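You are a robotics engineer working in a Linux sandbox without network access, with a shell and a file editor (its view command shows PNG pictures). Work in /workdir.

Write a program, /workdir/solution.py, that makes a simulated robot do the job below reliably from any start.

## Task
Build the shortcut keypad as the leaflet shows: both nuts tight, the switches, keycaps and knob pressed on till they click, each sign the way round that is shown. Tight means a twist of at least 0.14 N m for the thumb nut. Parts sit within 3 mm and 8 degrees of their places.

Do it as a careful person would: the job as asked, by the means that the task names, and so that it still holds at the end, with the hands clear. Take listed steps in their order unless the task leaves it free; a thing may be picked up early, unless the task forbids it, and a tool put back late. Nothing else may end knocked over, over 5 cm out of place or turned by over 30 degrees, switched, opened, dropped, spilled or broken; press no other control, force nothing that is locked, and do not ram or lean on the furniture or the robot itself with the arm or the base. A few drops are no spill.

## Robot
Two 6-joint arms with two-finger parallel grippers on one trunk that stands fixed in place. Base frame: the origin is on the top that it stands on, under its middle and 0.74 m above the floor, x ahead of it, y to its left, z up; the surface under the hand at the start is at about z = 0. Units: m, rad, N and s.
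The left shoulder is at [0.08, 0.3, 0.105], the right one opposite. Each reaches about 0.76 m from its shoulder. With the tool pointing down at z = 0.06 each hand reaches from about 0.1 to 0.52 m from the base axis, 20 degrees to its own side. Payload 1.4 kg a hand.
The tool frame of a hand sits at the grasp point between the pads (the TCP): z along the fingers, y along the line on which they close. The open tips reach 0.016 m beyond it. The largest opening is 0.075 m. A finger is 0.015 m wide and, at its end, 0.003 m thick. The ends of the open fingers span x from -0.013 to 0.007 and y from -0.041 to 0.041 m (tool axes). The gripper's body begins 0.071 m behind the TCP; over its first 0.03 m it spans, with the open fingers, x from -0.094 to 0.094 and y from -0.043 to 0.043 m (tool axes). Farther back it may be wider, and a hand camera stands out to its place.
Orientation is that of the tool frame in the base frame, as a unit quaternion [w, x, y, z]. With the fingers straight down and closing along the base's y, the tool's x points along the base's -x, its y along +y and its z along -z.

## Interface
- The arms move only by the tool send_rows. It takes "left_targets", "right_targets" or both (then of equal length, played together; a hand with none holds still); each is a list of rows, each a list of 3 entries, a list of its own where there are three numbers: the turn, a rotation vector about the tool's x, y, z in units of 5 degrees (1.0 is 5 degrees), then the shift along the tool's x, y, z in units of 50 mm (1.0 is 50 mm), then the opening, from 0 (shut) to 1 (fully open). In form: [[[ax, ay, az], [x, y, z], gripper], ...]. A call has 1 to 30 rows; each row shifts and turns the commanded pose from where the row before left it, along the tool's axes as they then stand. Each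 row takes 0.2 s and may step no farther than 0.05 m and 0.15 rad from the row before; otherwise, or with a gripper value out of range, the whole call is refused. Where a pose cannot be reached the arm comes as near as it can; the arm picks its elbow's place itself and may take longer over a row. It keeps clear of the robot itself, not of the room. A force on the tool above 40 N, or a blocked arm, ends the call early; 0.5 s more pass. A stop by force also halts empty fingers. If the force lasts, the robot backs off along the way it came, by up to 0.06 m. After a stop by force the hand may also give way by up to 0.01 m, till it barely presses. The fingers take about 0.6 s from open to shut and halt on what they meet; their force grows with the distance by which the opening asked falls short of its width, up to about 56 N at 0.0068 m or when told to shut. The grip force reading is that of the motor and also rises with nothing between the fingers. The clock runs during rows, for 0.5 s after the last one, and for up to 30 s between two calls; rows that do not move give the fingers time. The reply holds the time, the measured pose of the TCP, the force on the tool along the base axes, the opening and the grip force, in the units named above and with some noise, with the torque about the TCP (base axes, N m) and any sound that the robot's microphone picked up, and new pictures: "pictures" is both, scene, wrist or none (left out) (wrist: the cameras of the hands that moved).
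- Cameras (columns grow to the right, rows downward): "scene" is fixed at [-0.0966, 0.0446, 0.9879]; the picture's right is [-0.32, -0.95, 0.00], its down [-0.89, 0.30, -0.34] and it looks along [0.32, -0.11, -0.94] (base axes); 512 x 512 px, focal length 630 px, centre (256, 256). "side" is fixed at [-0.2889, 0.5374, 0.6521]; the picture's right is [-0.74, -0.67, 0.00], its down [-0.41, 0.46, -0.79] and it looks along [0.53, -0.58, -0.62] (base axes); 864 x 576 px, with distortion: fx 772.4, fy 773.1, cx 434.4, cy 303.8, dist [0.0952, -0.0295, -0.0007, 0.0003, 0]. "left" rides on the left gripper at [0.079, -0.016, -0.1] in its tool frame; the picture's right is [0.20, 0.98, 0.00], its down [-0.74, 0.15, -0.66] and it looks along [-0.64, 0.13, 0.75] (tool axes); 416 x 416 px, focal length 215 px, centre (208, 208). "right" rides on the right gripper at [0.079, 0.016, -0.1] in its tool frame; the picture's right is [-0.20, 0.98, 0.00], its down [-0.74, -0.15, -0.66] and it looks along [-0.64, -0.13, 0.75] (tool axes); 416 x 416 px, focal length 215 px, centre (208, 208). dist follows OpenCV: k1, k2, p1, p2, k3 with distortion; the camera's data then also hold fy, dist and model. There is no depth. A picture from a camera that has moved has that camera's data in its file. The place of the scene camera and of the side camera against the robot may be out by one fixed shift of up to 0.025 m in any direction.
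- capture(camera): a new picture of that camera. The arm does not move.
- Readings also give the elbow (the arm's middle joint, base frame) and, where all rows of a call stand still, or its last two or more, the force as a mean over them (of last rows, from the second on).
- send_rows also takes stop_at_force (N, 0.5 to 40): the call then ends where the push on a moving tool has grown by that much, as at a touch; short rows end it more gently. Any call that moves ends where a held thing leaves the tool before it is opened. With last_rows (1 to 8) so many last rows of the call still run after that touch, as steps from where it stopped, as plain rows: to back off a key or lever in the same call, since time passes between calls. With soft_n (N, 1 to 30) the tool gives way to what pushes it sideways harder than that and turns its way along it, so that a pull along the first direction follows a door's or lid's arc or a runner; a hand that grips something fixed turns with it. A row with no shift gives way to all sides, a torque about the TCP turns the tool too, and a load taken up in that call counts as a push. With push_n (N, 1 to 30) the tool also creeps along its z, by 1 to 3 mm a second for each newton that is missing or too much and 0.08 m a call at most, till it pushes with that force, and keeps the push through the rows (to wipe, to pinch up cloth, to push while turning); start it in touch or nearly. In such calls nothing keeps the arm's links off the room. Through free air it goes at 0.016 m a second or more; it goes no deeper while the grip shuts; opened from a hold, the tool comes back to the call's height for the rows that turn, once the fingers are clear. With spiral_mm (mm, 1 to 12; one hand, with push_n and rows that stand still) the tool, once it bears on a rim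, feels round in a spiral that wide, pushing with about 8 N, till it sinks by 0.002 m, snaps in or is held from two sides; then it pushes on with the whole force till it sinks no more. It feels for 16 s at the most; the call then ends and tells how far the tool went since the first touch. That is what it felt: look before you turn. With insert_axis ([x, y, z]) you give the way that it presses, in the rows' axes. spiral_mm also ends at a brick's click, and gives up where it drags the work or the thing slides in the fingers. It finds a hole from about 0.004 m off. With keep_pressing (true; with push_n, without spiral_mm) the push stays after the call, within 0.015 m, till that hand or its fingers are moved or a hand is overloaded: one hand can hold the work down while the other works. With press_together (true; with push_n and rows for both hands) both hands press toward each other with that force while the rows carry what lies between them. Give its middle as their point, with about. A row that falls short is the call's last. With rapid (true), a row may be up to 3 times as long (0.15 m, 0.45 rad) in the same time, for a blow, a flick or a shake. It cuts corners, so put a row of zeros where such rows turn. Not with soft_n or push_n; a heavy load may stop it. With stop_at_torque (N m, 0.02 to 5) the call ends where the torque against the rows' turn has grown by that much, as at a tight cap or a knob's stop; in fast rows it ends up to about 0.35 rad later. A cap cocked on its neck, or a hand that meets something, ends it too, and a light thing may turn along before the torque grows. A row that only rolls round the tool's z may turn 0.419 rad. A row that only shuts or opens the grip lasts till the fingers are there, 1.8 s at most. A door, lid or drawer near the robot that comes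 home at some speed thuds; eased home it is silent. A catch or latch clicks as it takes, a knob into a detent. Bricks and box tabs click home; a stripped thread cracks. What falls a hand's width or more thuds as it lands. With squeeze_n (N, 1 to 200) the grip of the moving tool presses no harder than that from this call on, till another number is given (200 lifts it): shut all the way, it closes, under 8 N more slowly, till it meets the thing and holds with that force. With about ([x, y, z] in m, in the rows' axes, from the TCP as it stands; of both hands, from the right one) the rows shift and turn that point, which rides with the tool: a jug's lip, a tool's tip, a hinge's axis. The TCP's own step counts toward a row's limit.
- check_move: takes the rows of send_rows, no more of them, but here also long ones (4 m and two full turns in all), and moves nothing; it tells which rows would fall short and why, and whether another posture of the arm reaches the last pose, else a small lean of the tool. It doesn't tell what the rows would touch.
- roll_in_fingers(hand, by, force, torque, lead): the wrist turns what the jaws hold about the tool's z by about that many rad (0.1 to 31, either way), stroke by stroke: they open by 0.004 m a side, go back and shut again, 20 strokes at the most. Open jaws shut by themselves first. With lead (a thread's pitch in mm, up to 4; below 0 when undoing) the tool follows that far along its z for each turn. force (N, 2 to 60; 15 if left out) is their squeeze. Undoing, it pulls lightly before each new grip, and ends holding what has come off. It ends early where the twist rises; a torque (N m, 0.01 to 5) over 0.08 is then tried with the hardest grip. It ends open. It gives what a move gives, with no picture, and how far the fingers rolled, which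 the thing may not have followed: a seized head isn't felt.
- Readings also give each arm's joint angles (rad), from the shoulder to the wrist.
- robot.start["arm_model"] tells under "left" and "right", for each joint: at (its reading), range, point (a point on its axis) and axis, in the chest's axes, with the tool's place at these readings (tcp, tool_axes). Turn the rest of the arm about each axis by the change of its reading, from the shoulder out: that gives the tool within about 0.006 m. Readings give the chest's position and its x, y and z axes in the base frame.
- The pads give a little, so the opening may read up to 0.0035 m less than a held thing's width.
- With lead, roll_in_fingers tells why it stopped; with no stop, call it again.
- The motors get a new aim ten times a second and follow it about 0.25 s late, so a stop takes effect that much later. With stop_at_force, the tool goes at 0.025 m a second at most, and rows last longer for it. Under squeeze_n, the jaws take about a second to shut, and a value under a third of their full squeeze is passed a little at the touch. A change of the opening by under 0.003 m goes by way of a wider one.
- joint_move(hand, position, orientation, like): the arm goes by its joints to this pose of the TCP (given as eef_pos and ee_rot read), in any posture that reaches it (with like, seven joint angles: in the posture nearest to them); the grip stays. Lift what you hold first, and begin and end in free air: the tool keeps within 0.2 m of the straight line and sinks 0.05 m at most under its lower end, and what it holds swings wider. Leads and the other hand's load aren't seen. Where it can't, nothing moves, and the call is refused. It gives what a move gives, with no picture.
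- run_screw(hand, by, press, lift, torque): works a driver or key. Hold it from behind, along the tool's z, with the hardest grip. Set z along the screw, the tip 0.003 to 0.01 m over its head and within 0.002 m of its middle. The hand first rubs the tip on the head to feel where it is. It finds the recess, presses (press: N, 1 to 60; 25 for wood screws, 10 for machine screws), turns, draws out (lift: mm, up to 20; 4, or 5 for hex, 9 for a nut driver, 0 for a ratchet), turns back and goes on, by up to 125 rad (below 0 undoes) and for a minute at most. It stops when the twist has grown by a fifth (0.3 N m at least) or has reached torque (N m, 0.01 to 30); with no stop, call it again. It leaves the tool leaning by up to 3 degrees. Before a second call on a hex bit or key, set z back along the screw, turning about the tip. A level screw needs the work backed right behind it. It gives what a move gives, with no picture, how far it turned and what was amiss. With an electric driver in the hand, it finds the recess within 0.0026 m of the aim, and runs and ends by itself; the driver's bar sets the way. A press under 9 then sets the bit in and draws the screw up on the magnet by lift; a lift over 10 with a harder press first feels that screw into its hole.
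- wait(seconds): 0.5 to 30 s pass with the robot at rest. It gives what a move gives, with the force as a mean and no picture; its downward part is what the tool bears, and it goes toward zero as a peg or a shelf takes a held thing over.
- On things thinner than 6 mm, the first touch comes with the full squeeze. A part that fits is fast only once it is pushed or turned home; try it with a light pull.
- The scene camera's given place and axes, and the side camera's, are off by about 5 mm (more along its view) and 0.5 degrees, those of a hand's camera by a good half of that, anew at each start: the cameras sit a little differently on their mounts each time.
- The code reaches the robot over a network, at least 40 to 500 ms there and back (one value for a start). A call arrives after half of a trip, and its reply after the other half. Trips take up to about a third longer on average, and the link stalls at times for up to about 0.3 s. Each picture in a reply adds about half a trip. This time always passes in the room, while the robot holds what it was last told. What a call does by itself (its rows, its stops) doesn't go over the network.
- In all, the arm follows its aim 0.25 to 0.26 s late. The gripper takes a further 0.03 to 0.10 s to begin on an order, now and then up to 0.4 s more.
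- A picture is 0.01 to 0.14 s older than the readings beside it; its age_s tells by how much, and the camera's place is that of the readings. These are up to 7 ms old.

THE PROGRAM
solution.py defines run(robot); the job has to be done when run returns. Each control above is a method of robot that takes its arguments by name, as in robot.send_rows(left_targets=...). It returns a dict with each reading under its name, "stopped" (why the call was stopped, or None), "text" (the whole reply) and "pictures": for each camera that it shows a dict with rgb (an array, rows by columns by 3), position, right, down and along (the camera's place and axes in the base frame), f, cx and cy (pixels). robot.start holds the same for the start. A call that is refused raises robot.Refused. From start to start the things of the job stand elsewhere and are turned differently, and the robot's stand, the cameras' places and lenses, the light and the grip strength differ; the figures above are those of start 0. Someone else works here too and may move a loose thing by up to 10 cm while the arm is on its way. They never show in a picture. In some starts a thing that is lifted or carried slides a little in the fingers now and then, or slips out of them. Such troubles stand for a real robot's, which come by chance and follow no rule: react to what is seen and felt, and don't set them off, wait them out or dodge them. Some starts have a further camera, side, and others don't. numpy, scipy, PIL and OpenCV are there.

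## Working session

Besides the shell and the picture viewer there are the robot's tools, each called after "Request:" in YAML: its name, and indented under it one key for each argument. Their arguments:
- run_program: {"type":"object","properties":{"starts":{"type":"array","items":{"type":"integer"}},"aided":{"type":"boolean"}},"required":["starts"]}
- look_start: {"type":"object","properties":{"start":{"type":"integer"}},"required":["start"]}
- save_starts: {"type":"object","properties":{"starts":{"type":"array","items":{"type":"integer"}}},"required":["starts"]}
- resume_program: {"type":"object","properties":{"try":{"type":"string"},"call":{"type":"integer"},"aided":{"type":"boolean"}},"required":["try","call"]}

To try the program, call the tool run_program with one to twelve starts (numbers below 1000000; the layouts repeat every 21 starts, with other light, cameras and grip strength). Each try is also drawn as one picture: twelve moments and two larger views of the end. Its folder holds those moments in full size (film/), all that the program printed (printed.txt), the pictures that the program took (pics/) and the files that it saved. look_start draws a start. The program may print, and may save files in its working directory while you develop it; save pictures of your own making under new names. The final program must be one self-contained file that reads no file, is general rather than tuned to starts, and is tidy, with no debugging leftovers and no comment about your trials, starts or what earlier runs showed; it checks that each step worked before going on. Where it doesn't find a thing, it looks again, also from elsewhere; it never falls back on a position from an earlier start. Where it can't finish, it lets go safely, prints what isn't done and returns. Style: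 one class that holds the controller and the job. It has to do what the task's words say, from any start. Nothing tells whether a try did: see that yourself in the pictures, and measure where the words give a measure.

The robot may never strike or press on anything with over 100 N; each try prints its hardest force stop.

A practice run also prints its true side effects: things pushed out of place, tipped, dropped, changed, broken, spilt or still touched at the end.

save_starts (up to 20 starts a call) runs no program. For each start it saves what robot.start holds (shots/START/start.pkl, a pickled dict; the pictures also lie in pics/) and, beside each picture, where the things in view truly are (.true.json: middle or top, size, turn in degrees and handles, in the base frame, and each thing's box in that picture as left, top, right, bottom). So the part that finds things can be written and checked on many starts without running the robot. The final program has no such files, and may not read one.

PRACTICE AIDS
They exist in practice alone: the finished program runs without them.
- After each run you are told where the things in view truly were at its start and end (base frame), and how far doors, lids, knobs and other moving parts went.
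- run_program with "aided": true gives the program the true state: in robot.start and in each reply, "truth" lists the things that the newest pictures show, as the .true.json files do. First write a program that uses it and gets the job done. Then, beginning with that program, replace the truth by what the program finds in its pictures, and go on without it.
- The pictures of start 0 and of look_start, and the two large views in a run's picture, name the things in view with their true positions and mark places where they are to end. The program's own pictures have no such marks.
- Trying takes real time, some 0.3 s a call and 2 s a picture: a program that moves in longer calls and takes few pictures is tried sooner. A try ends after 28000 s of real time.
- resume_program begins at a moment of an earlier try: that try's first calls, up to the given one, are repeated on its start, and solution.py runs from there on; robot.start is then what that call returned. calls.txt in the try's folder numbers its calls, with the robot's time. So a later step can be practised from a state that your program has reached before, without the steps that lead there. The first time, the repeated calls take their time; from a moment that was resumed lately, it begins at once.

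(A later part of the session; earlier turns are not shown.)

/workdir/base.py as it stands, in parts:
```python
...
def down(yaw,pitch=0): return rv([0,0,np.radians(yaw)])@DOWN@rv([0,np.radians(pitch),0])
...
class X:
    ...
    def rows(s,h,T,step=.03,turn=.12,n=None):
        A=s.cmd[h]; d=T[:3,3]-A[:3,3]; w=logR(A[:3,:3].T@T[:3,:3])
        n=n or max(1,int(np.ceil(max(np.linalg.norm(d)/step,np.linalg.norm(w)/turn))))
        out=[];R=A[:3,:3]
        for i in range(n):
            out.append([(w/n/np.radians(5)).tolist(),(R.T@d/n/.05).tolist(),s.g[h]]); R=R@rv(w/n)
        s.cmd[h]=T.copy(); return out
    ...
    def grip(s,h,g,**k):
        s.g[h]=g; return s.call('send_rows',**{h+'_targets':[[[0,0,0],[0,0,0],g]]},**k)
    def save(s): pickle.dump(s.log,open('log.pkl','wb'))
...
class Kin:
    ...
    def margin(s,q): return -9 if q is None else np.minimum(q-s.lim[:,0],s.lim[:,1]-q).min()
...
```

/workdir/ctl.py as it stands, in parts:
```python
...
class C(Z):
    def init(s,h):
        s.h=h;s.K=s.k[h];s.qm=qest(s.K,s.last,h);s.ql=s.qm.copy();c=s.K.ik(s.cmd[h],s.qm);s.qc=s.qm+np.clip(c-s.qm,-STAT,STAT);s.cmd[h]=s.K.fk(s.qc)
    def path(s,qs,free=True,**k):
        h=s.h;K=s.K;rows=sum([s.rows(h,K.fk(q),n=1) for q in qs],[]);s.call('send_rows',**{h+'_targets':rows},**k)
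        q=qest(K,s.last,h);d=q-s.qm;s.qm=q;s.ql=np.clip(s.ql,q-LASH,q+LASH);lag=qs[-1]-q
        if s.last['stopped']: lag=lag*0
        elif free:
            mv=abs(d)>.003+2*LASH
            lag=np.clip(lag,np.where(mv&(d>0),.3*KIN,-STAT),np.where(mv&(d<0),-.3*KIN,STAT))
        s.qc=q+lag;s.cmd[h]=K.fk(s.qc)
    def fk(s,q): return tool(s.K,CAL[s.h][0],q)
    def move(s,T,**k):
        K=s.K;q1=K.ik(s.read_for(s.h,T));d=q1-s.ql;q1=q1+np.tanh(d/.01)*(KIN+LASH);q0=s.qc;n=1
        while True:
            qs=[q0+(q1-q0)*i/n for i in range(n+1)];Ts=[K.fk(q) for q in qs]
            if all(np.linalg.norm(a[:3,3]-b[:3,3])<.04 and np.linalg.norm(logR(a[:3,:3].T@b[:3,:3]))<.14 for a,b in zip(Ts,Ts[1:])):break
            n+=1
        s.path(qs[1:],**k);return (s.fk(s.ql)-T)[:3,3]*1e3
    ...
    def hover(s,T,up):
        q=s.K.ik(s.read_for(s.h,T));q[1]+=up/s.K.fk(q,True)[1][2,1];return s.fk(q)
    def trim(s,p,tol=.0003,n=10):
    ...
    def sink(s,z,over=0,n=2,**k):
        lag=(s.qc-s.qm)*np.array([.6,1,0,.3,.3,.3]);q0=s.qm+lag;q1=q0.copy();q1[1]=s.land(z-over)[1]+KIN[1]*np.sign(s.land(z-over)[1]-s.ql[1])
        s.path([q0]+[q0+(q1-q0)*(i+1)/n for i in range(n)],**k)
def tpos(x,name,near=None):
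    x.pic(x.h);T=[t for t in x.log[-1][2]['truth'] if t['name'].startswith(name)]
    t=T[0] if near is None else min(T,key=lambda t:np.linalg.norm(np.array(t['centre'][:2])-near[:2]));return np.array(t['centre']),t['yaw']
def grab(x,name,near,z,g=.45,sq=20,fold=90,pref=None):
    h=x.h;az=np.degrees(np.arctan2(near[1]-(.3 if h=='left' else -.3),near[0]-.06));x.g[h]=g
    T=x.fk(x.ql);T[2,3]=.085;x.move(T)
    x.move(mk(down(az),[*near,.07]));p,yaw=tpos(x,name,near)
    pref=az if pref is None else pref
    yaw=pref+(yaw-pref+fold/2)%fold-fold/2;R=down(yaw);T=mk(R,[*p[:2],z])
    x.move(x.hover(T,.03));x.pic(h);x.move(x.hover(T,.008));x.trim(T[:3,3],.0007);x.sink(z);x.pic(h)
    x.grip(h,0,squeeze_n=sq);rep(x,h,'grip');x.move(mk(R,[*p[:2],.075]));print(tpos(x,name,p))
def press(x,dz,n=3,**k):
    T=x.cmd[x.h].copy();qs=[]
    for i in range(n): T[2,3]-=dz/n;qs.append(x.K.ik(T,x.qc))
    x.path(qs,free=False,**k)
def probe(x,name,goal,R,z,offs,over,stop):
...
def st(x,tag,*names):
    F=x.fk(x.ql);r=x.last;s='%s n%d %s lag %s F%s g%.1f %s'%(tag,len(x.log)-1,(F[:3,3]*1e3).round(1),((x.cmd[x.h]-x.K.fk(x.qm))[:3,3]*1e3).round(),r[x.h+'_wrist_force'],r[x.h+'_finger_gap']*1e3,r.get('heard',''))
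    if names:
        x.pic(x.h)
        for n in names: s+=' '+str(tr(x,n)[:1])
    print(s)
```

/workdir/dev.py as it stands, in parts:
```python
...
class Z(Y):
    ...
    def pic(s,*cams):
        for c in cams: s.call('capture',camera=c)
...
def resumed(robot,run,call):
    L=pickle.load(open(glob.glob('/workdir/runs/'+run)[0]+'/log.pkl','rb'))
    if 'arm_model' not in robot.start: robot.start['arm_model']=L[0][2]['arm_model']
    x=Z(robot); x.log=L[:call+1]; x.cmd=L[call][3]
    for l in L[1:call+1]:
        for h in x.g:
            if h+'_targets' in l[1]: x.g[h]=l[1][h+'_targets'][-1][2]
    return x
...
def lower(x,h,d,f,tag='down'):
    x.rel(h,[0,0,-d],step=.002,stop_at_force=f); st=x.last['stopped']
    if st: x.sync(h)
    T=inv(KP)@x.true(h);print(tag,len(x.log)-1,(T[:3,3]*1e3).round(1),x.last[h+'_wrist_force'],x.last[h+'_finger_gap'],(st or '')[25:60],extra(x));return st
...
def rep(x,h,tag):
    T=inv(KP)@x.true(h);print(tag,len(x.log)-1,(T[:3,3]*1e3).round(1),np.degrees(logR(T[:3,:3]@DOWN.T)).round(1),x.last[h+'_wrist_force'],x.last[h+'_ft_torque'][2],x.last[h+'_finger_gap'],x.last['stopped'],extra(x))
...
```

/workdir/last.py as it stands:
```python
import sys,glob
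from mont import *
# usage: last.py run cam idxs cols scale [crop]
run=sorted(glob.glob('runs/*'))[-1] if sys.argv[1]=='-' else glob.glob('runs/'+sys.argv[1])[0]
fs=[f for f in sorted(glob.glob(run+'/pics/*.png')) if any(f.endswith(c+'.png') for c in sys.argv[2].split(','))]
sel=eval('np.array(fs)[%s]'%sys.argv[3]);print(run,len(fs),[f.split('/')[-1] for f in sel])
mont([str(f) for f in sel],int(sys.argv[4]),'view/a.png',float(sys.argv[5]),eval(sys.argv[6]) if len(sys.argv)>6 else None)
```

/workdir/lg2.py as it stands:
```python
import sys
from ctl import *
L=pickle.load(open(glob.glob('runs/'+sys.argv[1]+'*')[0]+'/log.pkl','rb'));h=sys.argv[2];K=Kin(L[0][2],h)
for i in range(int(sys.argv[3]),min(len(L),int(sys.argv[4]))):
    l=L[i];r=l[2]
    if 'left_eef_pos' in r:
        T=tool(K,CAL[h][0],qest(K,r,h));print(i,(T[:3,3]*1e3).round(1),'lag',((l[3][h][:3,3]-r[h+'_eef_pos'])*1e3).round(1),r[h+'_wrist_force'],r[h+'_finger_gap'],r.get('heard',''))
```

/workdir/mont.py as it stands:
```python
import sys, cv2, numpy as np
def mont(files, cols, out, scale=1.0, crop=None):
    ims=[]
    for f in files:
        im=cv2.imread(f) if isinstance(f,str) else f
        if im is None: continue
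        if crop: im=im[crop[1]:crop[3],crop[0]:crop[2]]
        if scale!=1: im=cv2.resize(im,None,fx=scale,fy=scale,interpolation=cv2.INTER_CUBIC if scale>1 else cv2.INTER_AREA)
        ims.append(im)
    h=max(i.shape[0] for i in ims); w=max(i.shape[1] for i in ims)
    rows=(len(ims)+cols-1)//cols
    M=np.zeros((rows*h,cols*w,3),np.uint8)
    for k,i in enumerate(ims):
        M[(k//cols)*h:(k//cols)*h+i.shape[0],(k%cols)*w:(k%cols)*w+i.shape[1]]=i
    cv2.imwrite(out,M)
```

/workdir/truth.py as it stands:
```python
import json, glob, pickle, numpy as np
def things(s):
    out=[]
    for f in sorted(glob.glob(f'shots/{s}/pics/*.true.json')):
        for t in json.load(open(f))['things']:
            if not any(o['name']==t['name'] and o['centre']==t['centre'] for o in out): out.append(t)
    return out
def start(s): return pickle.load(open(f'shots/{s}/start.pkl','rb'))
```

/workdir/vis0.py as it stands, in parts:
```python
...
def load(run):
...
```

```bash
cd /workdir; python3 - <<'E'
import pickle,glob
for run in('012','014','015','023','024','025'):
    L=pickle.load(open(glob.glob('runs/'+run+'*')[0]+'/log.pkl','rb'))
    print(run,[(i,l[2]['heard']) for i,l in enumerate(L) if 'heard' in l[2]])
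E
python3 lg2.py 023 left 225 232; python3 last.py - left '[0,4,5,6,7,-9,-7,-5,-4,-3]' 5 5 '(178,152,242,216)'
```

```text
012 []
014 []
015 []
023 [(227, 'snap'), (228, 'pop'), (260, 'snap')]
024 [(227, 'snap'), (228, 'pop'), (260, 'snap'), (264, 'pop')]
025 [(227, 'snap'), (239, 'pop'), (273, 'snap'), (281, 'pop')]
225 [210.5  23.1  48.3] lag [ 1.8 -1.2  5.2] [0.7, -0.6, -1.1] 0.0151 
226 [211.1  23.9  48.3] lag [ 1.8 -1.4  4.9] [0.2, 0.6, -0.7] 0.0151 
227 [211.7  23.6  40.5] lag [ -1.3  -4.1 -11.6] [0.6, -0.5, -0.9] 0.0151 snap
228 [211.7  23.4  40.6] lag [-0.2  0.2  0. ] [-0.2, -0.4, 0.5] 0.0261 pop
229 [211.4  24.   64.6] lag [-0.1 -0.5  6.1] [-0.4, 0.2, -1.0] 0.0261 
231 [211.4  24.6  81.5] lag [-0.2 -0.8  6.4] [-0.3, -0.2, 0.0] 0.034 
runs/025_start0 24 ['274_left.png', '282_left.png', '284_left.png', '286_left.png', '288_left.png', '320_left.png', '324_left.png', '328_left.png', '330_left.png', '332_left.png']
```

View /workdir/view/a.png

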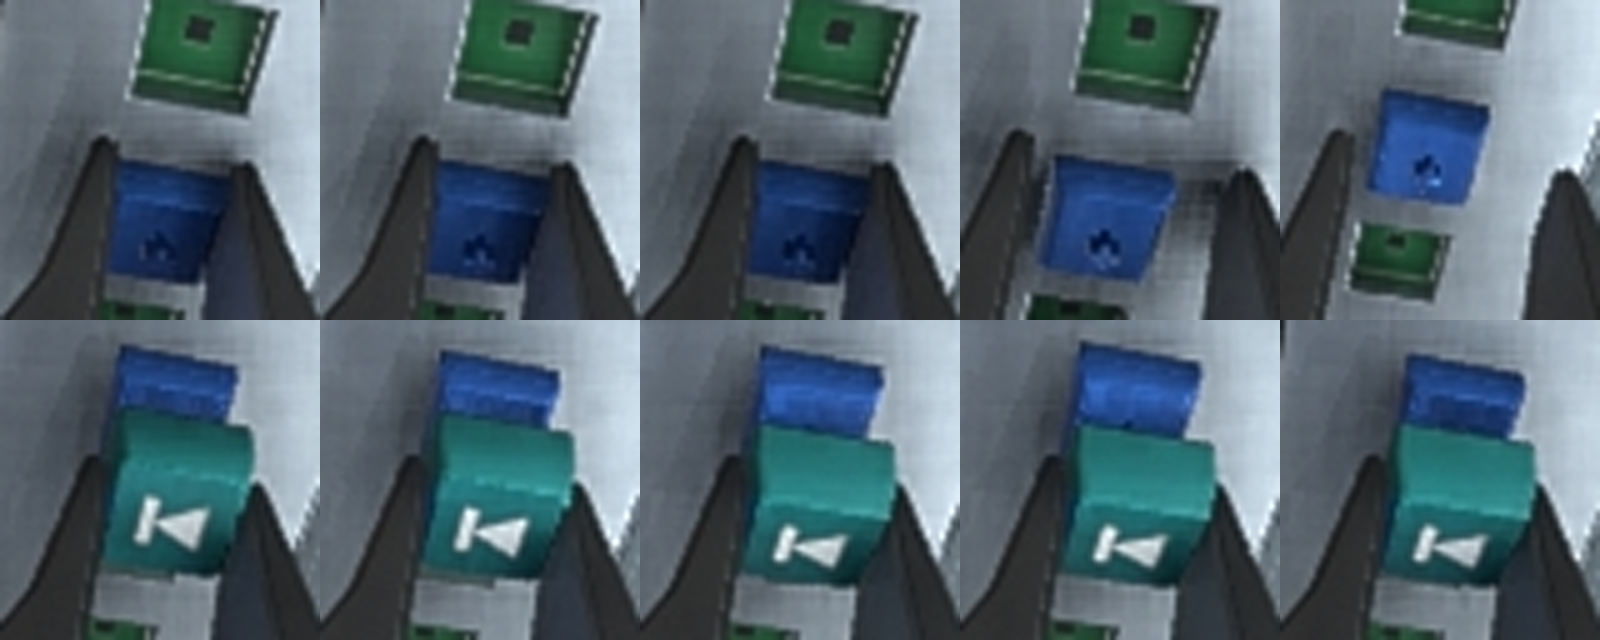

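```bash
cd /workdir; cat > solution.py <<'E'
import sys; sys.path.insert(0,'/workdir')
from ctl import *
def run(robot):
    x=resumed(robot,'025_start0',241); x.__class__=C;h='left';x.init(h)
    np.set_printoptions(suppress=True,linewidth=200)
    try:
      x.grip(h,0);R=down(-92.4);p=np.array([.2103,.0173,.051])
      x.move(x.hover(mk(R,p),.02));x.move(x.hover(mk(R,p),.006));x.trim(p);x.sink(.051,.002,free=False);st(x,'touch','blue')
      for i in range(8): press(x,.007,2);st(x,'press','blue')
      for i in range(5): press(x,-.014,2);st(x,'ease','blue')
    finally: x.save()
E
```

```text
(no output)
```

Request:
resume_program:
  try: "runs/025_start0"
  call: 241
  aided: true

```text
start 0: the program ran to its end; ended at 333 s after 41 calls; force stops 0; side effects: none; picture: runs/026_start0/film.png
truly, at the start (base frame, m): keypad base middle [0.202, -0.019, 0.019], turned -92.0 degrees; circuit board middle [0.297, -0.05, 0.019], turned -90.0 degrees; switch plate middle [0.371, -0.051, 0.012], turned -85.0 degrees; thumb nut middle [0.233, 0.14, 0.007], turned -83.0 degrees; thumb nut middle [0.014, 0.071, 0.007], turned 162.0 degrees; red key switch middle [0.007, 0.189, 0.008], turned -52.0 degrees; blue key switch middle [0.358, 0.239, 0.008], turned 14.0 degrees; yellow key switch middle [0.068, 0.091, 0.008], turned -13.0 degrees; green key switch middle [0.037, 0.137, 0.008], turned -5.0 degrees; brown key switch middle [0.084, 0.023, 0.008], turned -74.0 degrees; teal keycap middle [0.093, -0.043, 0.006], turned 22.0 degrees; orange keycap middle [0.052, -0.096, 0.006], turned -179.0 degrees; purple keycap middle [0.203, -0.235, 0.006], turned 2.0 degrees; pink keycap middle [0.155, -0.318, 0.006], turned 169.0 degrees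; cream keycap middle [0.202, -0.295, 0.006], turned 50.0 degrees; knurled knob middle [0.401, -0.263, 0.009], turned 60.0 degrees
truly, at the end (base frame, m): keypad base middle [0.202, -0.018, 0.019], turned -92.0 degrees; circuit board middle [0.208, -0.019, 0.027], turned -92.0 degrees; switch plate middle [0.208, -0.019, 0.023], turned -92.0 degrees; thumb nut middle [0.212, 0.076, 0.032], turned -110.0 degrees; thumb nut middle [0.014, 0.071, 0.007], turned 162.0 degrees; red key switch middle [0.007, 0.189, 0.008], turned -52.0 degrees; blue key switch middle [0.21, 0.017, 0.027], turned -92.0 degrees; yellow key switch middle [0.068, 0.091, 0.008], turned -13.0 degrees; green key switch middle [0.037, 0.137, 0.008], turned -5.0 degrees; brown key switch middle [0.084, 0.023, 0.008], turned -74.0 degrees; teal keycap middle [0.093, -0.043, 0.006], turned 22.0 degrees; orange keycap middle [0.052, -0.096, 0.006], turned -179.0 degrees; purple keycap middle [0.203, -0.235, 0.006], turned 2.0 degrees; pink keycap middle [0.155, -0.318, 0.006], turned 169.0 degrees; cream keycap middle [0.202, -0.295, 0.006], turned 50.0 degrees; knurled knob middle [0.401, -0.263, 0.009], turned 60.0 degrees
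touch n255 [210.2  16.8  51.8] lag [-0.  1. -5.] F[-0.2, 0.8, 0.1] g0.0  [([0.21, 0.017, 0.027], -92.0)]
press n257 [210.6  15.8  49.5] lag [ -1.   2. -10.] F[0.5, -1.5, 6.5] g0.0 snap [([0.21, 0.017, 0.027], -92.0)]
press n259 [210.6  15.7  49. ] lag [ -1.   2. -16.] F[0.3, -1.4, 10.6] g0.0  [([0.21, 0.017, 0.027], -92.0)]
press n261 [210.5  16.   48.6] lag [ -1.   1. -23.] F[-0.5, -1.6, 13.4] g0.0  [([0.21, 0.017, 0.027], -92.0)]
press n263 [210.5  16.2  48.2] lag [ -1.   1. -29.] F[-0.2, -1.2, 17.3] g0.0  [([0.21, 0.017, 0.027], -92.0)]
press n265 [210.7  16.1  47.9] lag [ -1.   1. -36.] F[-0.9, -0.9, 20.3] g0.0  [([0.21, 0.017, 0.027], -92.0)]
press n267 [210.5  16.3  47.5] lag [ -1.   1. -43.] F[-1.2, -1.7, 23.2] g0.0  [([0.21, 0.017, 0.027], -92.0)]
press n269 [210.1  17.8  45.9] lag [ -1.  -0. -48.] F[-1.7, -0.2, 26.9] g0.0  [([0.21, 0.017, 0.027], -92.0)]
press n271 [210.   18.3  44.7] lag [ -0.  -1. -54.] F[-2.6, -1.5, 30.6] g0.0  [([0.21, 0.017, 0.027], -92.0)]
ease n273 [210.6  16.7  47.4] lag [ -1.   1. -43.] F[-1.1, 0.7, 23.7] g0.0  [([0.21, 0.017, 0.027], -92.0)]
ease n275 [210.7  16.7  48.2] lag [ -1.   1. -30.] F[-0.4, 0.9, 15.1] g0.0  [([0.21, 0.017, 0.027], -92.0)]
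ease n277 [210.8  16.7  48.7] lag [ -1.   1. -16.] F[-0.8, 1.6, 8.1] g0.0  [([0.21, 0.017, 0.027], -92.0)]
ease n279 [209.7  19.   51.6] lag [ 0. -2. -5.] F[-0.3, 0.6, 0.0] g0.0 pop [([0.21, 0.017, 0.027], -92.0)]
ease n281 [209.3  18.8  60.8] lag [ 0. -1.  0.] F[-1.1, 1.6, -0.4] g0.0  [([0.21, 0.017, 0.027], -92.0)]
```

```bash
cd /workdir
cat > solution.py <<'E'
import sys; sys.path.insert(0,'/workdir')
from ctl import *
def run(robot):
    x=resumed(robot,'012_start0',72); x.__class__=C;h='left';x.init(h)
    np.set_printoptions(suppress=True,linewidth=200)
    try:
      grab(x,'blue',[.358,.239],.0225)
      probe(x,'blue',np.array([.2100,.0173]),down(-92.4),.047,[(0,2.4),(0,1.8),(0,1.2),(0,.6),(0,0),(0,-.6),(-.8,0),(.8,0)],[.005],.0445)
      press(x,.008);st(x,'press','blue');press(x,-.012);st(x,'ease','blue')
      x.g[h]=.35;x.path([x.qc]);st(x,'open','blue');press(x,-.03);st(x,'up','blue')
    finally: x.save()
E
```

```text
(no output)
```

Request:
resume_program:
  try: "runs/012_start0"
  call: 72
  aided: true

```text
start 0: the program ran to its end; ended at 182 s after 113 calls; force stops 0; side effects: none; picture: runs/027_start0/film.png
truly, at the start (base frame, m): keypad base middle [0.202, -0.019, 0.019], turned -92.0 degrees; circuit board middle [0.297, -0.05, 0.019], turned -90.0 degrees; switch plate middle [0.371, -0.051, 0.012], turned -85.0 degrees; thumb nut middle [0.233, 0.14, 0.007], turned -83.0 degrees; thumb nut middle [0.014, 0.071, 0.007], turned 162.0 degrees; red key switch middle [0.007, 0.189, 0.008], turned -52.0 degrees; blue key switch middle [0.358, 0.239, 0.008], turned 14.0 degrees; yellow key switch middle [0.068, 0.091, 0.008], turned -13.0 degrees; green key switch middle [0.037, 0.137, 0.008], turned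 -5.0 degrees; brown key switch middle [0.084, 0.023, 0.008], turned -74.0 degrees; teal keycap middle [0.093, -0.043, 0.006], turned 22.0 degrees; orange keycap middle [0.052, -0.096, 0.006], turned -179.0 degrees; purple keycap middle [0.203, -0.235, 0.006], turned 2.0 degrees; pink keycap middle [0.155, -0.318, 0.006], turned 169.0 degrees; cream keycap middle [0.202, -0.295, 0.006], turned 50.0 degrees; knurled knob middle [0.401, -0.263, 0.009], turned 60.0 degrees
truly, at the end (base frame, m): keypad base middle [0.202, -0.019, 0.019], turned -92.0 degrees; circuit board middle [0.208, -0.019, 0.027], turned -92.0 degrees; switch plate middle [0.209, -0.02, 0.023], turned -92.0 degrees; thumb nut middle [0.233, 0.14, 0.007], turned -83.0 degrees; thumb nut middle [0.014, 0.071, 0.007], turned 162.0 degrees; red key switch middle [0.007, 0.189, 0.008], turned -52.0 degrees; blue key switch middle [0.21, 0.016, 0.03], turned -95.0 degrees; yellow key switch middle [0.068, 0.091, 0.008], turned -13.0 degrees; green key switch middle [0.037, 0.137, 0.008], turned -5.0 degrees; brown key switch middle [0.084, 0.023, 0.008], turned -74.0 degrees; teal keycap middle [0.093, -0.043, 0.006], turned 22.0 degrees; orange keycap middle [0.052, -0.096, 0.006], turned -179.0 degrees; purple keycap middle [0.203, -0.235, 0.006], turned 2.0 degrees; pink keycap middle [0.155, -0.318, 0.006], turned 169.0 degrees; cream keycap middle [0.202, -0.295, 0.006], turned 50.0 degrees; knurled knob middle [0.401, -0.263, 0.009], turned 60.0 degrees
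grip 88 [-263.9  135.6   22.7] [  0.3  -0.8 106.8] [0.1, 0.9, 0.7] -0.04 0.0148 None []
(array([0.359, 0.239, 0.059]), 14.0)
inhand [ -1.5  -6.3 -14.2]
inhand [ -1.5  -6.5 -14.2]
inhand [ -0.6  -5.9 -13.9]
(0, 2.4) n107 | [-0.5  3.9 46.9] 1N  | [-0.3  3.6 46.5] 4N  (array([0.209, 0.022, 0.033]), -92.0)
(0, 1.8) n118 | [-0.1  2.5 46.7] 1N  | [-0.1  2.1 46.4] 5N  (array([0.21 , 0.021, 0.033]), -92.0)
(0, 1.2) n124 | [-0.   1.8 46.9] 0N  | [-0.   1.2 46.6] 4N  (array([0.21 , 0.02 , 0.033]), -92.0)
(0, 0.6) n135 | [-0.4  1.  46.3] 5N  | [-0.3  1.  46.2] 5N  (array([0.209, 0.019, 0.033]), -92.0)
(0, 0) n148 | [-0.4  0.1 46.4] 4N  | [-0.3 -0.  46.2] 5N  (array([0.21 , 0.018, 0.033]), -92.0)
(0, -0.6) n153 | [-0.3  0.2 46.4] 2N  | [-0.1  0.  46.2] 4N  (array([0.209, 0.018, 0.033]), -92.0)
(-0.8, 0) n161 | [-0.4 -0.7 46.3] 1N  | [-0.2 -0.9 46.1] 4N  (array([0.209, 0.018, 0.033]), -92.0)
(0.8, 0) n175 | [ 0.9  0.7 46.1] 3N  | [ 0.9  0.5 45.9] 4N  (array([0.21 , 0.019, 0.033]), -92.0)
press n178 [212.2  23.7  45.3] lag [  0.   1. -16.] F[0.0, -1.4, 9.3] g14.8  [([0.211, 0.019, 0.032], -92.0)]
ease n180 [212.2  24.1  45.9] lag [ 0.  1. -5.] F[-1.1, -0.2, 3.7] g14.8  [([0.211, 0.019, 0.033], -92.0)]
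open n182 [212.1  24.4  44.2] lag [ 0.  1. -3.] F[0.1, 0.9, -0.4] g26.6  [([0.21, 0.016, 0.03], -95.0)]
up n184 [210.8  26.7  65.8] lag [ 2. -2.  5.] F[-0.1, 0.4, -1.7] g26.6  [([0.21, 0.016, 0.03], -95.0)]
```

```bash
cd /workdir; cat > solution.py <<'E'
import sys; sys.path.insert(0,'/workdir')
from ctl import *
def run(robot):
    x=resumed(robot,'027_start0',184); x.__class__=C;h='left';x.init(h)
    np.set_printoptions(suppress=True,linewidth=200)
    try:
      x.grip(h,0);R=down(-92.4);p=np.array([.2103,.0165,.054])
      x.move(x.hover(mk(R,p),.02));x.move(x.hover(mk(R,p),.006));x.trim(p);x.sink(.053,.002,free=False);st(x,'touch','blue')
      for i in range(4): press(x,.007,2);st(x,'press','blue')
      for i in range(4): press(x,-.014,2);st(x,'ease','blue')
    finally: x.save()
E
```

```text
(no output)
```

Request:
resume_program:
  try: "runs/027_start0"
  call: 184
  aided: true

```text
start 0: the program ran to its end; ended at 202 s after 27 calls; force stops 0; side effects: none; picture: runs/028_start0/film.png
truly, at the start (base frame, m): keypad base middle [0.202, -0.019, 0.019], turned -92.0 degrees; circuit board middle [0.297, -0.05, 0.019], turned -90.0 degrees; switch plate middle [0.371, -0.051, 0.012], turned -85.0 degrees; thumb nut middle [0.233, 0.14, 0.007], turned -83.0 degrees; thumb nut middle [0.014, 0.071, 0.007], turned 162.0 degrees; red key switch middle [0.007, 0.189, 0.008], turned -52.0 degrees; blue key switch middle [0.358, 0.239, 0.008], turned 14.0 degrees; yellow key switch middle [0.068, 0.091, 0.008], turned -13.0 degrees; green key switch middle [0.037, 0.137, 0.008], turned -5.0 degrees; brown key switch middle [0.084, 0.023, 0.008], turned -74.0 degrees; teal keycap middle [0.093, -0.043, 0.006], turned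 22.0 degrees; orange keycap middle [0.052, -0.096, 0.006], turned -179.0 degrees; purple keycap middle [0.203, -0.235, 0.006], turned 2.0 degrees; pink keycap middle [0.155, -0.318, 0.006], turned 169.0 degrees; cream keycap middle [0.202, -0.295, 0.006], turned 50.0 degrees; knurled knob middle [0.401, -0.263, 0.009], turned 60.0 degrees
truly, at the end (base frame, m): keypad base middle [0.202, -0.019, 0.019], turned -92.0 degrees; circuit board middle [0.208, -0.019, 0.027], turned -92.0 degrees; switch plate middle [0.209, -0.02, 0.023], turned -92.0 degrees; thumb nut middle [0.233, 0.14, 0.007], turned -83.0 degrees; thumb nut middle [0.014, 0.071, 0.007], turned 162.0 degrees; red key switch middle [0.007, 0.189, 0.008], turned -52.0 degrees; blue key switch middle [0.348, 0.176, 0.008], turned 10.0 degrees; yellow key switch middle [0.068, 0.091, 0.008], turned -13.0 degrees; green key switch middle [0.037, 0.137, 0.008], turned -5.0 degrees; brown key switch middle [0.084, 0.023, 0.008], turned -74.0 degrees; teal keycap middle [0.093, -0.043, 0.006], turned 22.0 degrees; orange keycap middle [0.052, -0.096, 0.006], turned -179.0 degrees; purple keycap middle [0.203, -0.235, 0.006], turned 2.0 degrees; pink keycap middle [0.155, -0.318, 0.006], turned 169.0 degrees; cream keycap middle [0.202, -0.295, 0.006], turned 50.0 degrees; knurled knob middle [0.401, -0.263, 0.009], turned 60.0 degrees
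touch n194 [209.8  16.3  53.1] lag [-1.  0. -4.] F[0.5, 1.0, -0.9] g0.0  [([0.348, 0.176, 0.008], 10.0)]
press n196 [210.7  14.1  49. ] lag [-2.  3. -7.] F[-0.1, -0.6, 0.5] g0.0  [([0.348, 0.176, 0.008], 10.0)]
press n198 [210.6  14.6  41.4] lag [-2.  2. -7.] F[0.1, 0.1, 0.4] g0.0  [([0.348, 0.176, 0.008], 10.0)]
press n200 [210.6  14.4  39.2] lag [ -2.   2. -11.] F[0.8, -1.0, 4.4] g0.0  [([0.348, 0.176, 0.008], 10.0)]
press n202 [210.5  14.4  38.8] lag [ -2.   2. -18.] F[0.5, -1.3, 9.6] g0.0  [([0.348, 0.176, 0.008], 10.0)]
ease n204 [210.4  14.7  39.6] lag [-2.  2. -5.] F[-0.1, 1.2, 1.2] g0.0  [([0.348, 0.176, 0.008], 10.0)]
ease n206 [208.9  17.7  46.5] lag [-0. -1.  2.] F[-1.0, 1.2, -0.4] g0.0  [([0.348, 0.176, 0.008], 10.0)]
ease n208 [208.6  18.   57.2] lag [ 0. -1.  6.] F[0.4, 0.8, -1.6] g0.0  [([0.348, 0.176, 0.008], 10.0)]
ease n210 [208.9  16.6  71.9] lag [-0. -0.  5.] F[0.0, -0.3, -0.6] g0.0  [([0.348, 0.176, 0.008], 10.0)]
```

```bash
cd /workdir
cat >> ctl.py <<'E'
def grab2(x,name,near,z,shift=(0,0),g=.45,sq=20,fold=90,pref=None):
    h=x.h;az=np.degrees(np.arctan2(near[1]-(.3 if h=='left' else -.3),near[0]-.06));x.g[h]=g
    T=x.fk(x.ql);T[2,3]=.075;x.move(T)
    x.move(mk(down(az),[*near,.07]))
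    for k in range(3):
        p,yaw=tpos(x,name,near);pref=az if pref is None else pref
        yaw=pref+(yaw-pref+fold/2)%fold-fold/2;R=down(yaw);T=mk(R,[*(p[:2]+shift),z])
        x.move(x.hover(T,.03))
        if np.linalg.norm(tpos(x,name,p)[0]-p)<.002: break
    x.move(x.hover(T,.008));x.trim(T[:3,3],.0007);x.sink(z);x.pic(h)
    x.grip(h,0,squeeze_n=sq);rep(x,h,'grip');x.move(mk(R,[*p[:2],.075]))
def poke(x,p,R,*names):
    x.g[x.h]=0;x.move(x.hover(mk(R,p),.02));x.move(x.hover(mk(R,p),.006));x.trim(np.array(p),.0005);x.sink(p[2],.002,free=False);st(x,'touch',*names)
    for i in range(2): press(x,.01,2);st(x,'press',*names)
    for i in range(2): press(x,-.018,2);st(x,'ease',*names)
E
cat > solution.py <<'E'
import sys; sys.path.insert(0,'/workdir')
from ctl import *
def run(robot):
    x=resumed(robot,'012_start0',72); x.__class__=C;h='left';x.init(h)
    np.set_printoptions(suppress=True,linewidth=200)
    try:
      grab2(x,'blue',[.358,.239],.0225,(.005,.001));R=down(-92.4)
      probe(x,'blue',np.array([.2102,.0165]),R,.047,[(0,0),(0,-.8),(0,.8),(-.8,0),(.8,0),(0,-1.6),(-.8,-.8),(.8,-.8)],[.005],.0445)
      press(x,.008);st(x,'press','blue');press(x,-.012);st(x,'ease','blue')
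      x.g[h]=.35;x.path([x.qc]);st(x,'open','blue');press(x,-.03);st(x,'up','blue')
      poke(x,[.2102,.0165,.052],R,'blue')
    finally: x.save()
E
```

```text
(no output)
```

Request:
resume_program:
  try: "runs/012_start0"
  call: 72
  aided: true

```text
start 0: the program ran to its end; ended at 124 s after 49 calls; force stops 0; side effects: none; picture: runs/029_start0/film.png
truly, at the start (base frame, m): keypad base middle [0.202, -0.019, 0.019], turned -92.0 degrees; circuit board middle [0.297, -0.05, 0.019], turned -90.0 degrees; switch plate middle [0.371, -0.051, 0.012], turned -85.0 degrees; thumb nut middle [0.233, 0.14, 0.007], turned -83.0 degrees; thumb nut middle [0.014, 0.071, 0.007], turned 162.0 degrees; red key switch middle [0.007, 0.189, 0.008], turned -52.0 degrees; blue key switch middle [0.358, 0.239, 0.008], turned 14.0 degrees; yellow key switch middle [0.068, 0.091, 0.008], turned -13.0 degrees; green key switch middle [0.037, 0.137, 0.008], turned -5.0 degrees; brown key switch middle [0.084, 0.023, 0.008], turned -74.0 degrees; teal keycap middle [0.093, -0.043, 0.006], turned 22.0 degrees; orange keycap middle [0.052, -0.096, 0.006], turned -179.0 degrees; purple keycap middle [0.203, -0.235, 0.006], turned 2.0 degrees; pink keycap middle [0.155, -0.318, 0.006], turned 169.0 degrees; cream keycap middle [0.202, -0.295, 0.006], turned 50.0 degrees; knurled knob middle [0.401, -0.263, 0.009], turned 60.0 degrees
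truly, at the end (base frame, m): keypad base middle [0.202, -0.019, 0.019], turned -92.0 degrees; circuit board middle [0.209, -0.019, 0.027], turned -92.0 degrees; switch plate middle [0.209, -0.019, 0.023], turned -92.0 degrees; thumb nut middle [0.233, 0.14, 0.007], turned -83.0 degrees; thumb nut middle [0.014, 0.071, 0.007], turned 162.0 degrees; red key switch middle [0.007, 0.189, 0.008], turned -52.0 degrees; blue key switch middle [0.21, 0.017, 0.028], turned -92.0 degrees; yellow key switch middle [0.068, 0.091, 0.008], turned -13.0 degrees; green key switch middle [0.037, 0.137, 0.008], turned -5.0 degrees; brown key switch middle [0.084, 0.023, 0.008], turned -74.0 degrees; teal keycap middle [0.093, -0.043, 0.006], turned 22.0 degrees; orange keycap middle [0.052, -0.096, 0.006], turned -179.0 degrees; purple keycap middle [0.203, -0.235, 0.006], turned 2.0 degrees; pink keycap middle [0.155, -0.318, 0.006], turned 169.0 degrees; cream keycap middle [0.202, -0.295, 0.006], turned 50.0 degrees; knurled knob middle [0.401, -0.263, 0.009], turned 60.0 degrees
grip 82 [-265.6  141.    22.9] [  0.2  -0.3 107.1] [-0.6, -0.3, 1.4] -0.06 0.0146 None []
inhand [ -1.2  -0.8 -15. ]
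inhand [ -1.1  -0.4 -14.8]
inhand [ -1.4  -0.9 -14.5]
(0, 0) n97 | [ 0.1 -0.2 45.8] 1N  | [ 0.1 -0.3 43. ] 1N  (array([0.21 , 0.017, 0.029]), -92.0)
press n100 [211.7  16.7  41.2] lag [ -1.   1. -12.] F[0.9, -1.5, 8.3] g14.6 snap [([0.21, 0.017, 0.028], -92.0)]
ease n102 [211.3  17.1  42.3] lag [ 0.  1. -1.] F[-0.2, -0.1, -0.3] g14.6  [([0.21, 0.017, 0.028], -92.0)]
open n104 [211.2  17.3  42.1] lag [-0.  0. -1.] F[0.1, 0.5, 0.1] g26.4  [([0.21, 0.017, 0.028], -92.0)]
up n106 [209.6  20.2  64.1] lag [ 2. -3.  7.] F[0.3, 0.9, -1.1] g26.4  [([0.21, 0.017, 0.028], -92.0)]
touch n112 [209.8  16.   51.6] lag [-1.  1. -4.] F[-0.1, -0.3, 0.2] g0.1  [([0.21, 0.017, 0.028], -92.0)]
press n114 [210.7  13.8  49.7] lag [ -2.   3. -12.] F[-0.4, -0.9, 3.5] g0.1  [([0.21, 0.017, 0.028], -92.0)]
press n116 [210.7  14.   49.2] lag [ -2.   3. -21.] F[-0.3, -0.7, 12.3] g0.1  [([0.21, 0.017, 0.028], -92.0)]
ease n118 [210.3  15.1  50. ] lag [-1.  2. -4.] F[-1.0, 1.5, -0.3] g0.1  [([0.21, 0.017, 0.028], -92.0)]
ease n120 [209.8  15.7  63.2] lag [-1.  1.  1.] F[0.2, 1.1, -0.8] g0.1  [([0.21, 0.017, 0.028], -92.0)]
```

```bash
cd /workdir
python3 - <<'E'
from truth import *
H=[]
for s in range(21):
    for t in things(s):
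        x,y,z=t['centre'];rl=np.hypot(x-.06,y-.3);rr=np.hypot(x-.06,y+.3)
        if t['size'][0]<.1 and (np.hypot(x,y)<.125 or min(rl,rr)<.125): H.append((s,t['name'],x,y,t['yaw']))
print(len(H));print([(h[0],h[1][:3],h[2],h[3]) for h in H if np.hypot(h[2],h[3])<.125])
pickle.dump(H,open('hard.pkl','wb'))
E
cat > solution.py <<'E'
import sys; sys.path.insert(0,'/workdir')
from ctl import *
def run(robot):
    x=C(robot);out=[];H=pickle.load(open('/workdir/hard.pkl','rb'));rng=np.random.default_rng(int(abs(robot.start['right_eef_pos'][2])*1e5))
    try:
      for h,sg in(('left',1),('right',-1)):
        x.g[h]=.42;x.init(h);x.move(mk(down(-25*sg),[.28,.2*sg,.08]));c0=x.cmd[h].copy();K=x.k[h]
        Hs=[a for a in H if a[3]*sg>-.1];n=0
        while n<450:
            s,name,px,py,yaw=Hs[rng.integers(len(Hs))]
            az=np.degrees(np.arctan2(py-.3*sg,px-.06));rel=rng.uniform(-115,115);pitch=rng.uniform(-40,40);z=rng.choice([.02,.02,.05])
            T=mk(down(az+rel,pitch),[px,py,z]);q=K.ik(T)
            if K.margin(q)<.04: continue
            n+=1;x.cmd[h]=c0.copy();rows=[];q0=K.ik(c0);up=T.copy();up[2,3]+=.06;q1=K.ik(up,q)
            if K.margin(q1)<.02:q1=q
            for qq in [q0+(q1-q0)*f for f in(.25,.5,.75,1)]+[q1+(q-q1)*f for f in(.5,1)]: rows+=x.rows(h,K.fk(qq),n=1)
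            r=robot.check_move(**{h+'_targets':rows});out.append((h,s,name,T,q,rel,pitch,r['text']))
        x.cmd[h]=c0;x.move(mk(down(20*sg),[.35,.42*sg,.1]))
    finally: pickle.dump(out,open('chk.pkl','wb'))
E
```

```text
41
[(0, 'thu', 0.014, 0.071), (0, 'yel', 0.068, 0.091), (0, 'bro', 0.084, 0.023), (0, 'tea', 0.093, -0.043), (0, 'ora', 0.052, -0.096), (1, 'tea', 0.031, -0.102), (3, 'pin', 0.04, -0.077), (6, 'pin', 0.059, -0.102), (7, 'knu', 0.119, -0.013), (8, 'yel', 0.044, 0.104), (11, 'thu', 0.045, 0.073), (14, 'pur', 0.066, -0.023), (17, 'blu', 0.073, 0.081), (19, 'thu', 0.1, 0.03)]
```

Request:
run_program:
  starts: [0,21]

```text
start 0: the program ran to its end; ended at 149 s after 904 calls; force stops 0; side effects: none; picture: runs/030_start0/film.png
truly, at the start (base frame, m): keypad base middle [0.202, -0.019, 0.019], turned -92.0 degrees; circuit board middle [0.297, -0.05, 0.019], turned -90.0 degrees; switch plate middle [0.371, -0.051, 0.012], turned -85.0 degrees; thumb nut middle [0.233, 0.14, 0.007], turned -83.0 degrees; thumb nut middle [0.014, 0.071, 0.007], turned 162.0 degrees; red key switch middle [0.007, 0.189, 0.008], turned -52.0 degrees; blue key switch middle [0.358, 0.239, 0.008], turned 14.0 degrees; yellow key switch middle [0.068, 0.091, 0.008], turned -13.0 degrees; green key switch middle [0.037, 0.137, 0.008], turned -5.0 degrees; brown key switch middle [0.084, 0.023, 0.008], turned -74.0 degrees; teal keycap middle [0.093, -0.043, 0.006], turned 22.0 degrees; orange keycap middle [0.052, -0.096, 0.006], turned -179.0 degrees; purple keycap middle [0.203, -0.235, 0.006], turned 2.0 degrees; pink keycap middle [0.155, -0.318, 0.006], turned 169.0 degrees; cream keycap middle [0.202, -0.295, 0.006], turned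 50.0 degrees; knurled knob middle [0.401, -0.263, 0.009], turned 60.0 degrees
truly, at the end (base frame, m): keypad base middle [0.202, -0.019, 0.019], turned -92.0 degrees; circuit board middle [0.297, -0.05, 0.019], turned -90.0 degrees; switch plate middle [0.371, -0.051, 0.012], turned -85.0 degrees; thumb nut middle [0.233, 0.14, 0.007], turned -83.0 degrees; thumb nut middle [0.014, 0.071, 0.007], turned 162.0 degrees; red key switch middle [0.007, 0.189, 0.008], turned -52.0 degrees; blue key switch middle [0.358, 0.239, 0.008], turned 14.0 degrees; yellow key switch middle [0.068, 0.091, 0.008], turned -13.0 degrees; green key switch middle [0.037, 0.137, 0.008], turned -5.0 degrees; brown key switch middle [0.084, 0.023, 0.008], turned -74.0 degrees; teal keycap middle [0.093, -0.043, 0.006], turned 22.0 degrees; orange keycap middle [0.052, -0.096, 0.006], turned -179.0 degrees; purple keycap middle [0.203, -0.235, 0.006], turned 2.0 degrees; pink keycap middle [0.155, -0.318, 0.006], turned 169.0 degrees; cream keycap middle [0.202, -0.295, 0.006], turned 50.0 degrees; knurled knob middle [0.401, -0.263, 0.009], turned 60.0 degrees

start 21: the program ran to its end; ended at 77 s after 904 calls; force stops 0; side effects: none; picture: runs/030_start21/film.png
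truly, at the start (base frame, m): keypad base middle [0.202, -0.019, 0.019], turned -92.0 degrees; circuit board middle [0.297, -0.05, 0.019], turned -90.0 degrees; switch plate middle [0.371, -0.051, 0.012], turned -85.0 degrees; thumb nut middle [0.233, 0.14, 0.007], turned -83.0 degrees; thumb nut middle [0.014, 0.071, 0.007], turned 162.0 degrees; red key switch middle [0.007, 0.189, 0.008], turned -52.0 degrees; blue key switch middle [0.358, 0.239, 0.008], turned 14.0 degrees; yellow key switch middle [0.068, 0.091, 0.008], turned -13.0 degrees; green key switch middle [0.037, 0.137, 0.008], turned -5.0 degrees; brown key switch middle [0.084, 0.023, 0.008], turned -74.0 degrees; teal keycap middle [0.093, -0.043, 0.006], turned 22.0 degrees; orange keycap middle [0.052, -0.096, 0.006], turned -179.0 degrees; purple keycap middle [0.203, -0.235, 0.006], turned 2.0 degrees; pink keycap middle [0.155, -0.318, 0.006], turned 169.0 degrees; cream keycap middle [0.202, -0.295, 0.006], turned 50.0 degrees; knurled knob middle [0.401, -0.263, 0.009], turned 60.0 degrees
truly, at the end (base frame, m): keypad base middle [0.202, -0.019, 0.019], turned -92.0 degrees; circuit board middle [0.297, -0.05, 0.019], turned -90.0 degrees; switch plate middle [0.371, -0.051, 0.012], turned -85.0 degrees; thumb nut middle [0.233, 0.14, 0.007], turned -83.0 degrees; thumb nut middle [0.014, 0.071, 0.007], turned 162.0 degrees; red key switch middle [0.007, 0.189, 0.008], turned -52.0 degrees; blue key switch middle [0.358, 0.239, 0.008], turned 14.0 degrees; yellow key switch middle [0.068, 0.091, 0.008], turned -13.0 degrees; green key switch middle [0.037, 0.137, 0.008], turned -5.0 degrees; brown key switch middle [0.084, 0.023, 0.008], turned -74.0 degrees; teal keycap middle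 [0.093, -0.043, 0.006], turned 22.0 degrees; orange keycap middle [0.052, -0.096, 0.006], turned -179.0 degrees; purple keycap middle [0.203, -0.235, 0.006], turned 2.0 degrees; pink keycap middle [0.155, -0.318, 0.006], turned 169.0 degrees; cream keycap middle [0.202, -0.295, 0.006], turned 50.0 degrees; knurled knob middle [0.401, -0.263, 0.009], turned 60.0 degrees
```

```bash
cd /workdir; cat > t9.py <<'E'
import pickle,numpy as np,re,cv2,collections
O=pickle.load(open('runs/030_start0/chk.pkl','rb'))+pickle.load(open('runs/030_start21/chk.pkl','rb'))
print(collections.Counter(re.sub(r'[\d.]+','',o[7].split('(')[-1].split(';')[0]) for o in O))
G=collections.defaultdict(list)
for h,s,name,T,q,rel,pitch,t in O: G[(h,s,name[:3],round(T[0,3],3),round(T[1,3],3))].append((rel,pitch,T[2,3],'fall short' not in t or 'no row' in t.lower()))
ims=[]
for k in sorted(G):
    im=np.full((110,200,3),255,np.uint8);cv2.line(im,(100,20),(100,110),(200,200,200));cv2.line(im,(0,65),(200,65),(200,200,200))
    for rel,p,z,ok in G[k]: cv2.circle(im,(int(100+rel*.82),int(65-p)),3,(0,160,0) if ok else (0,0,255),-1 if z<.03 else 1)
    cv2.putText(im,'%s%d %s %.3f %.3f'%(k[0][0],*k[1:]),(2,12),0,.4,(0,0,0));cv2.rectangle(im,(0,0),(199,109),(0,0,0));ims.append(im)
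from mont import mont
mont(ims,8,'view/a.png')
E
python3 t9.py
```

```text
Counter({"row : the arm would meet the robot's body": 1134, 'every row is in reach': 666})
```

View /workdir/view/a.png

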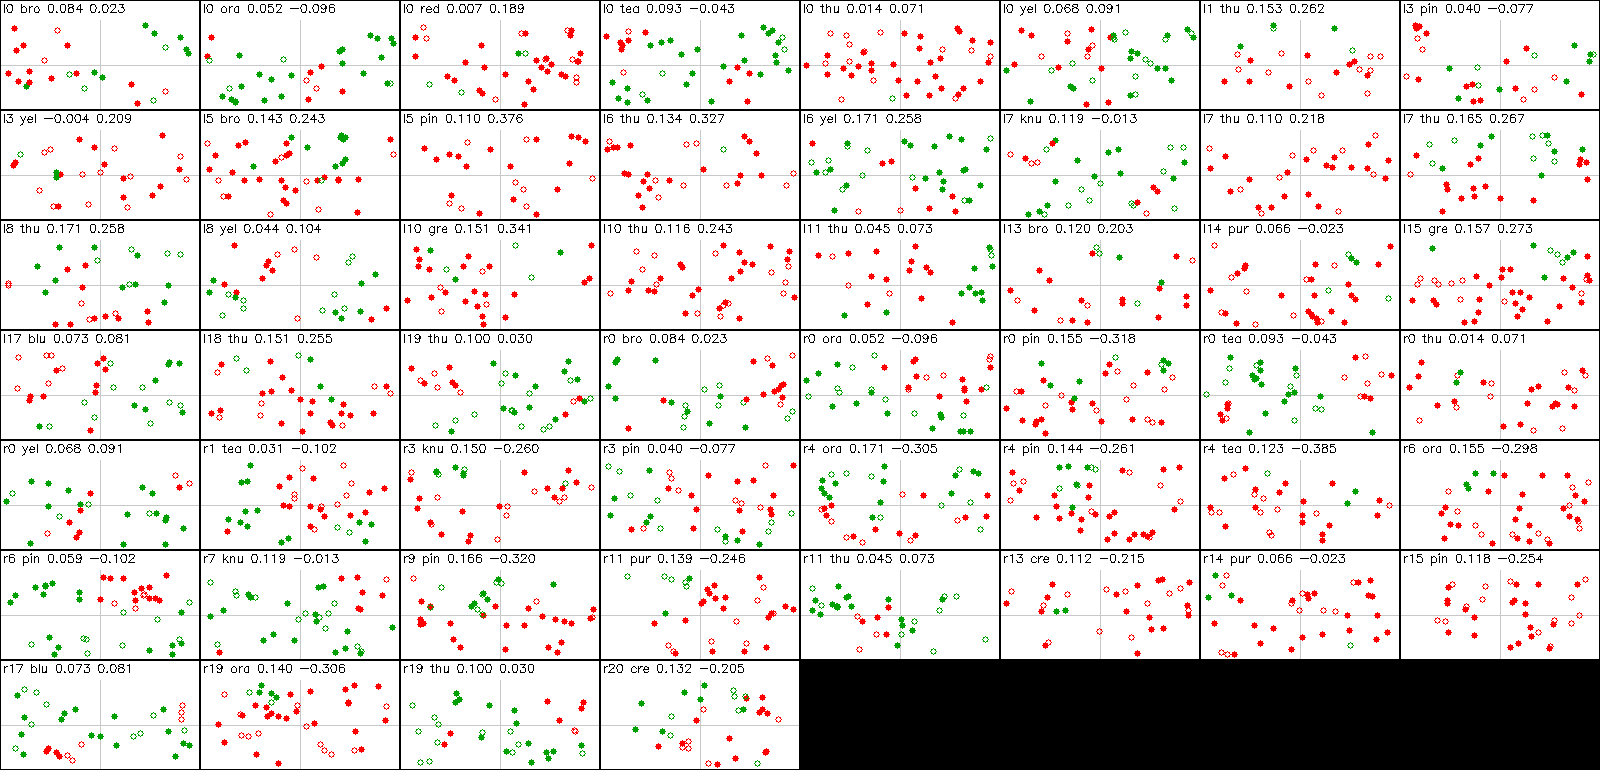

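```bash
cd /workdir; cat > solution.py <<'E'
import sys,os,re; sys.path.insert(0,'/workdir')
from ctl import *
def run(robot):
    x=C(robot);out=[];job=int(os.getcwd().split('start')[-1]);h,sg=(('left',1),('right',-1))[job%2]
    try:
        o='right' if h=='left' else 'left';x.init(o);x.move(mk(down(-40*sg),[.3,-.5*sg,.1]))
        x.g[h]=.42;x.init(h);x.move(mk(down(-15*sg),[.33,.22*sg,.08]));c0=x.cmd[h].copy();K=x.k[h];q0=K.ik(c0)
        if job<4: jobs=[((.06,.3),a,rel,p,.2,.05) for a in(-118,-90,-60,-45,-20,20,55) for rel in range(-105,106,15) for p in(-30,-15,0,15,30,40)]
        else: jobs=[((0,0),a,rel,p,.17,.05) for a in(-80,-55,-20,15,55,80) for rel in range(-105,106,15) for p in(-30,-15,0,15,30)]
        for c,a,rel,p,r0,r1 in jobs:
            u=np.array([np.cos(np.radians(a)),sg*np.sin(np.radians(a)),0]);c=np.array([c[0],c[1]*sg,.02]);e=c+u*.08
            az=np.degrees(np.arctan2(e[1]-.3*sg,e[0]-.06));R=down(az+rel*sg,p);rs=np.arange(r0,r1,-.006)
            st=c+u*r0;st[0]+=.06;q1=K.ik(mk(R,st))
            if K.margin(q1)<0: out.append((h,tuple(c),a,rel,p,rs,R,None));continue
            x.cmd[h]=c0.copy();rows=sum([x.rows(h,K.fk(q0+(q1-q0)*f),n=1) for f in(.33,.67,1)],[])
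            for r in rs: rows+=x.rows(h,mk(R,c+u*r),n=1)
            out.append((h,tuple(c),a,rel,p,rs,R,robot.check_move(**{h+'_targets':rows})['text']))
    finally: pickle.dump(out,open('chk.pkl','wb'))
E
cat > t10.py <<'E'
import pickle,numpy as np,re,glob,sys,collections
for s in sys.argv[2:]:
    O=pickle.load(open(glob.glob('runs/%s_start%s'%(sys.argv[1],s))[0]+'/chk.pkl','rb'));D=collections.defaultdict(dict)
    for h,c,a,rel,p,rs,R,t in O:
        if t is None: v='  -'
        elif 'short' not in t: v=' ok'
        else:
            n=int(re.search(r'row (\d+)',t).group(1));v='  x' if n<=4 else '%3d'%(rs[n-5]*1e3+.5)
        D[a,p][rel]=v
    print(s,h,c[:2])
    for (a,p),d in D.items(): print('%4d %3d|'%(a,p),*d.values())
E
```

```text
(no output)
```

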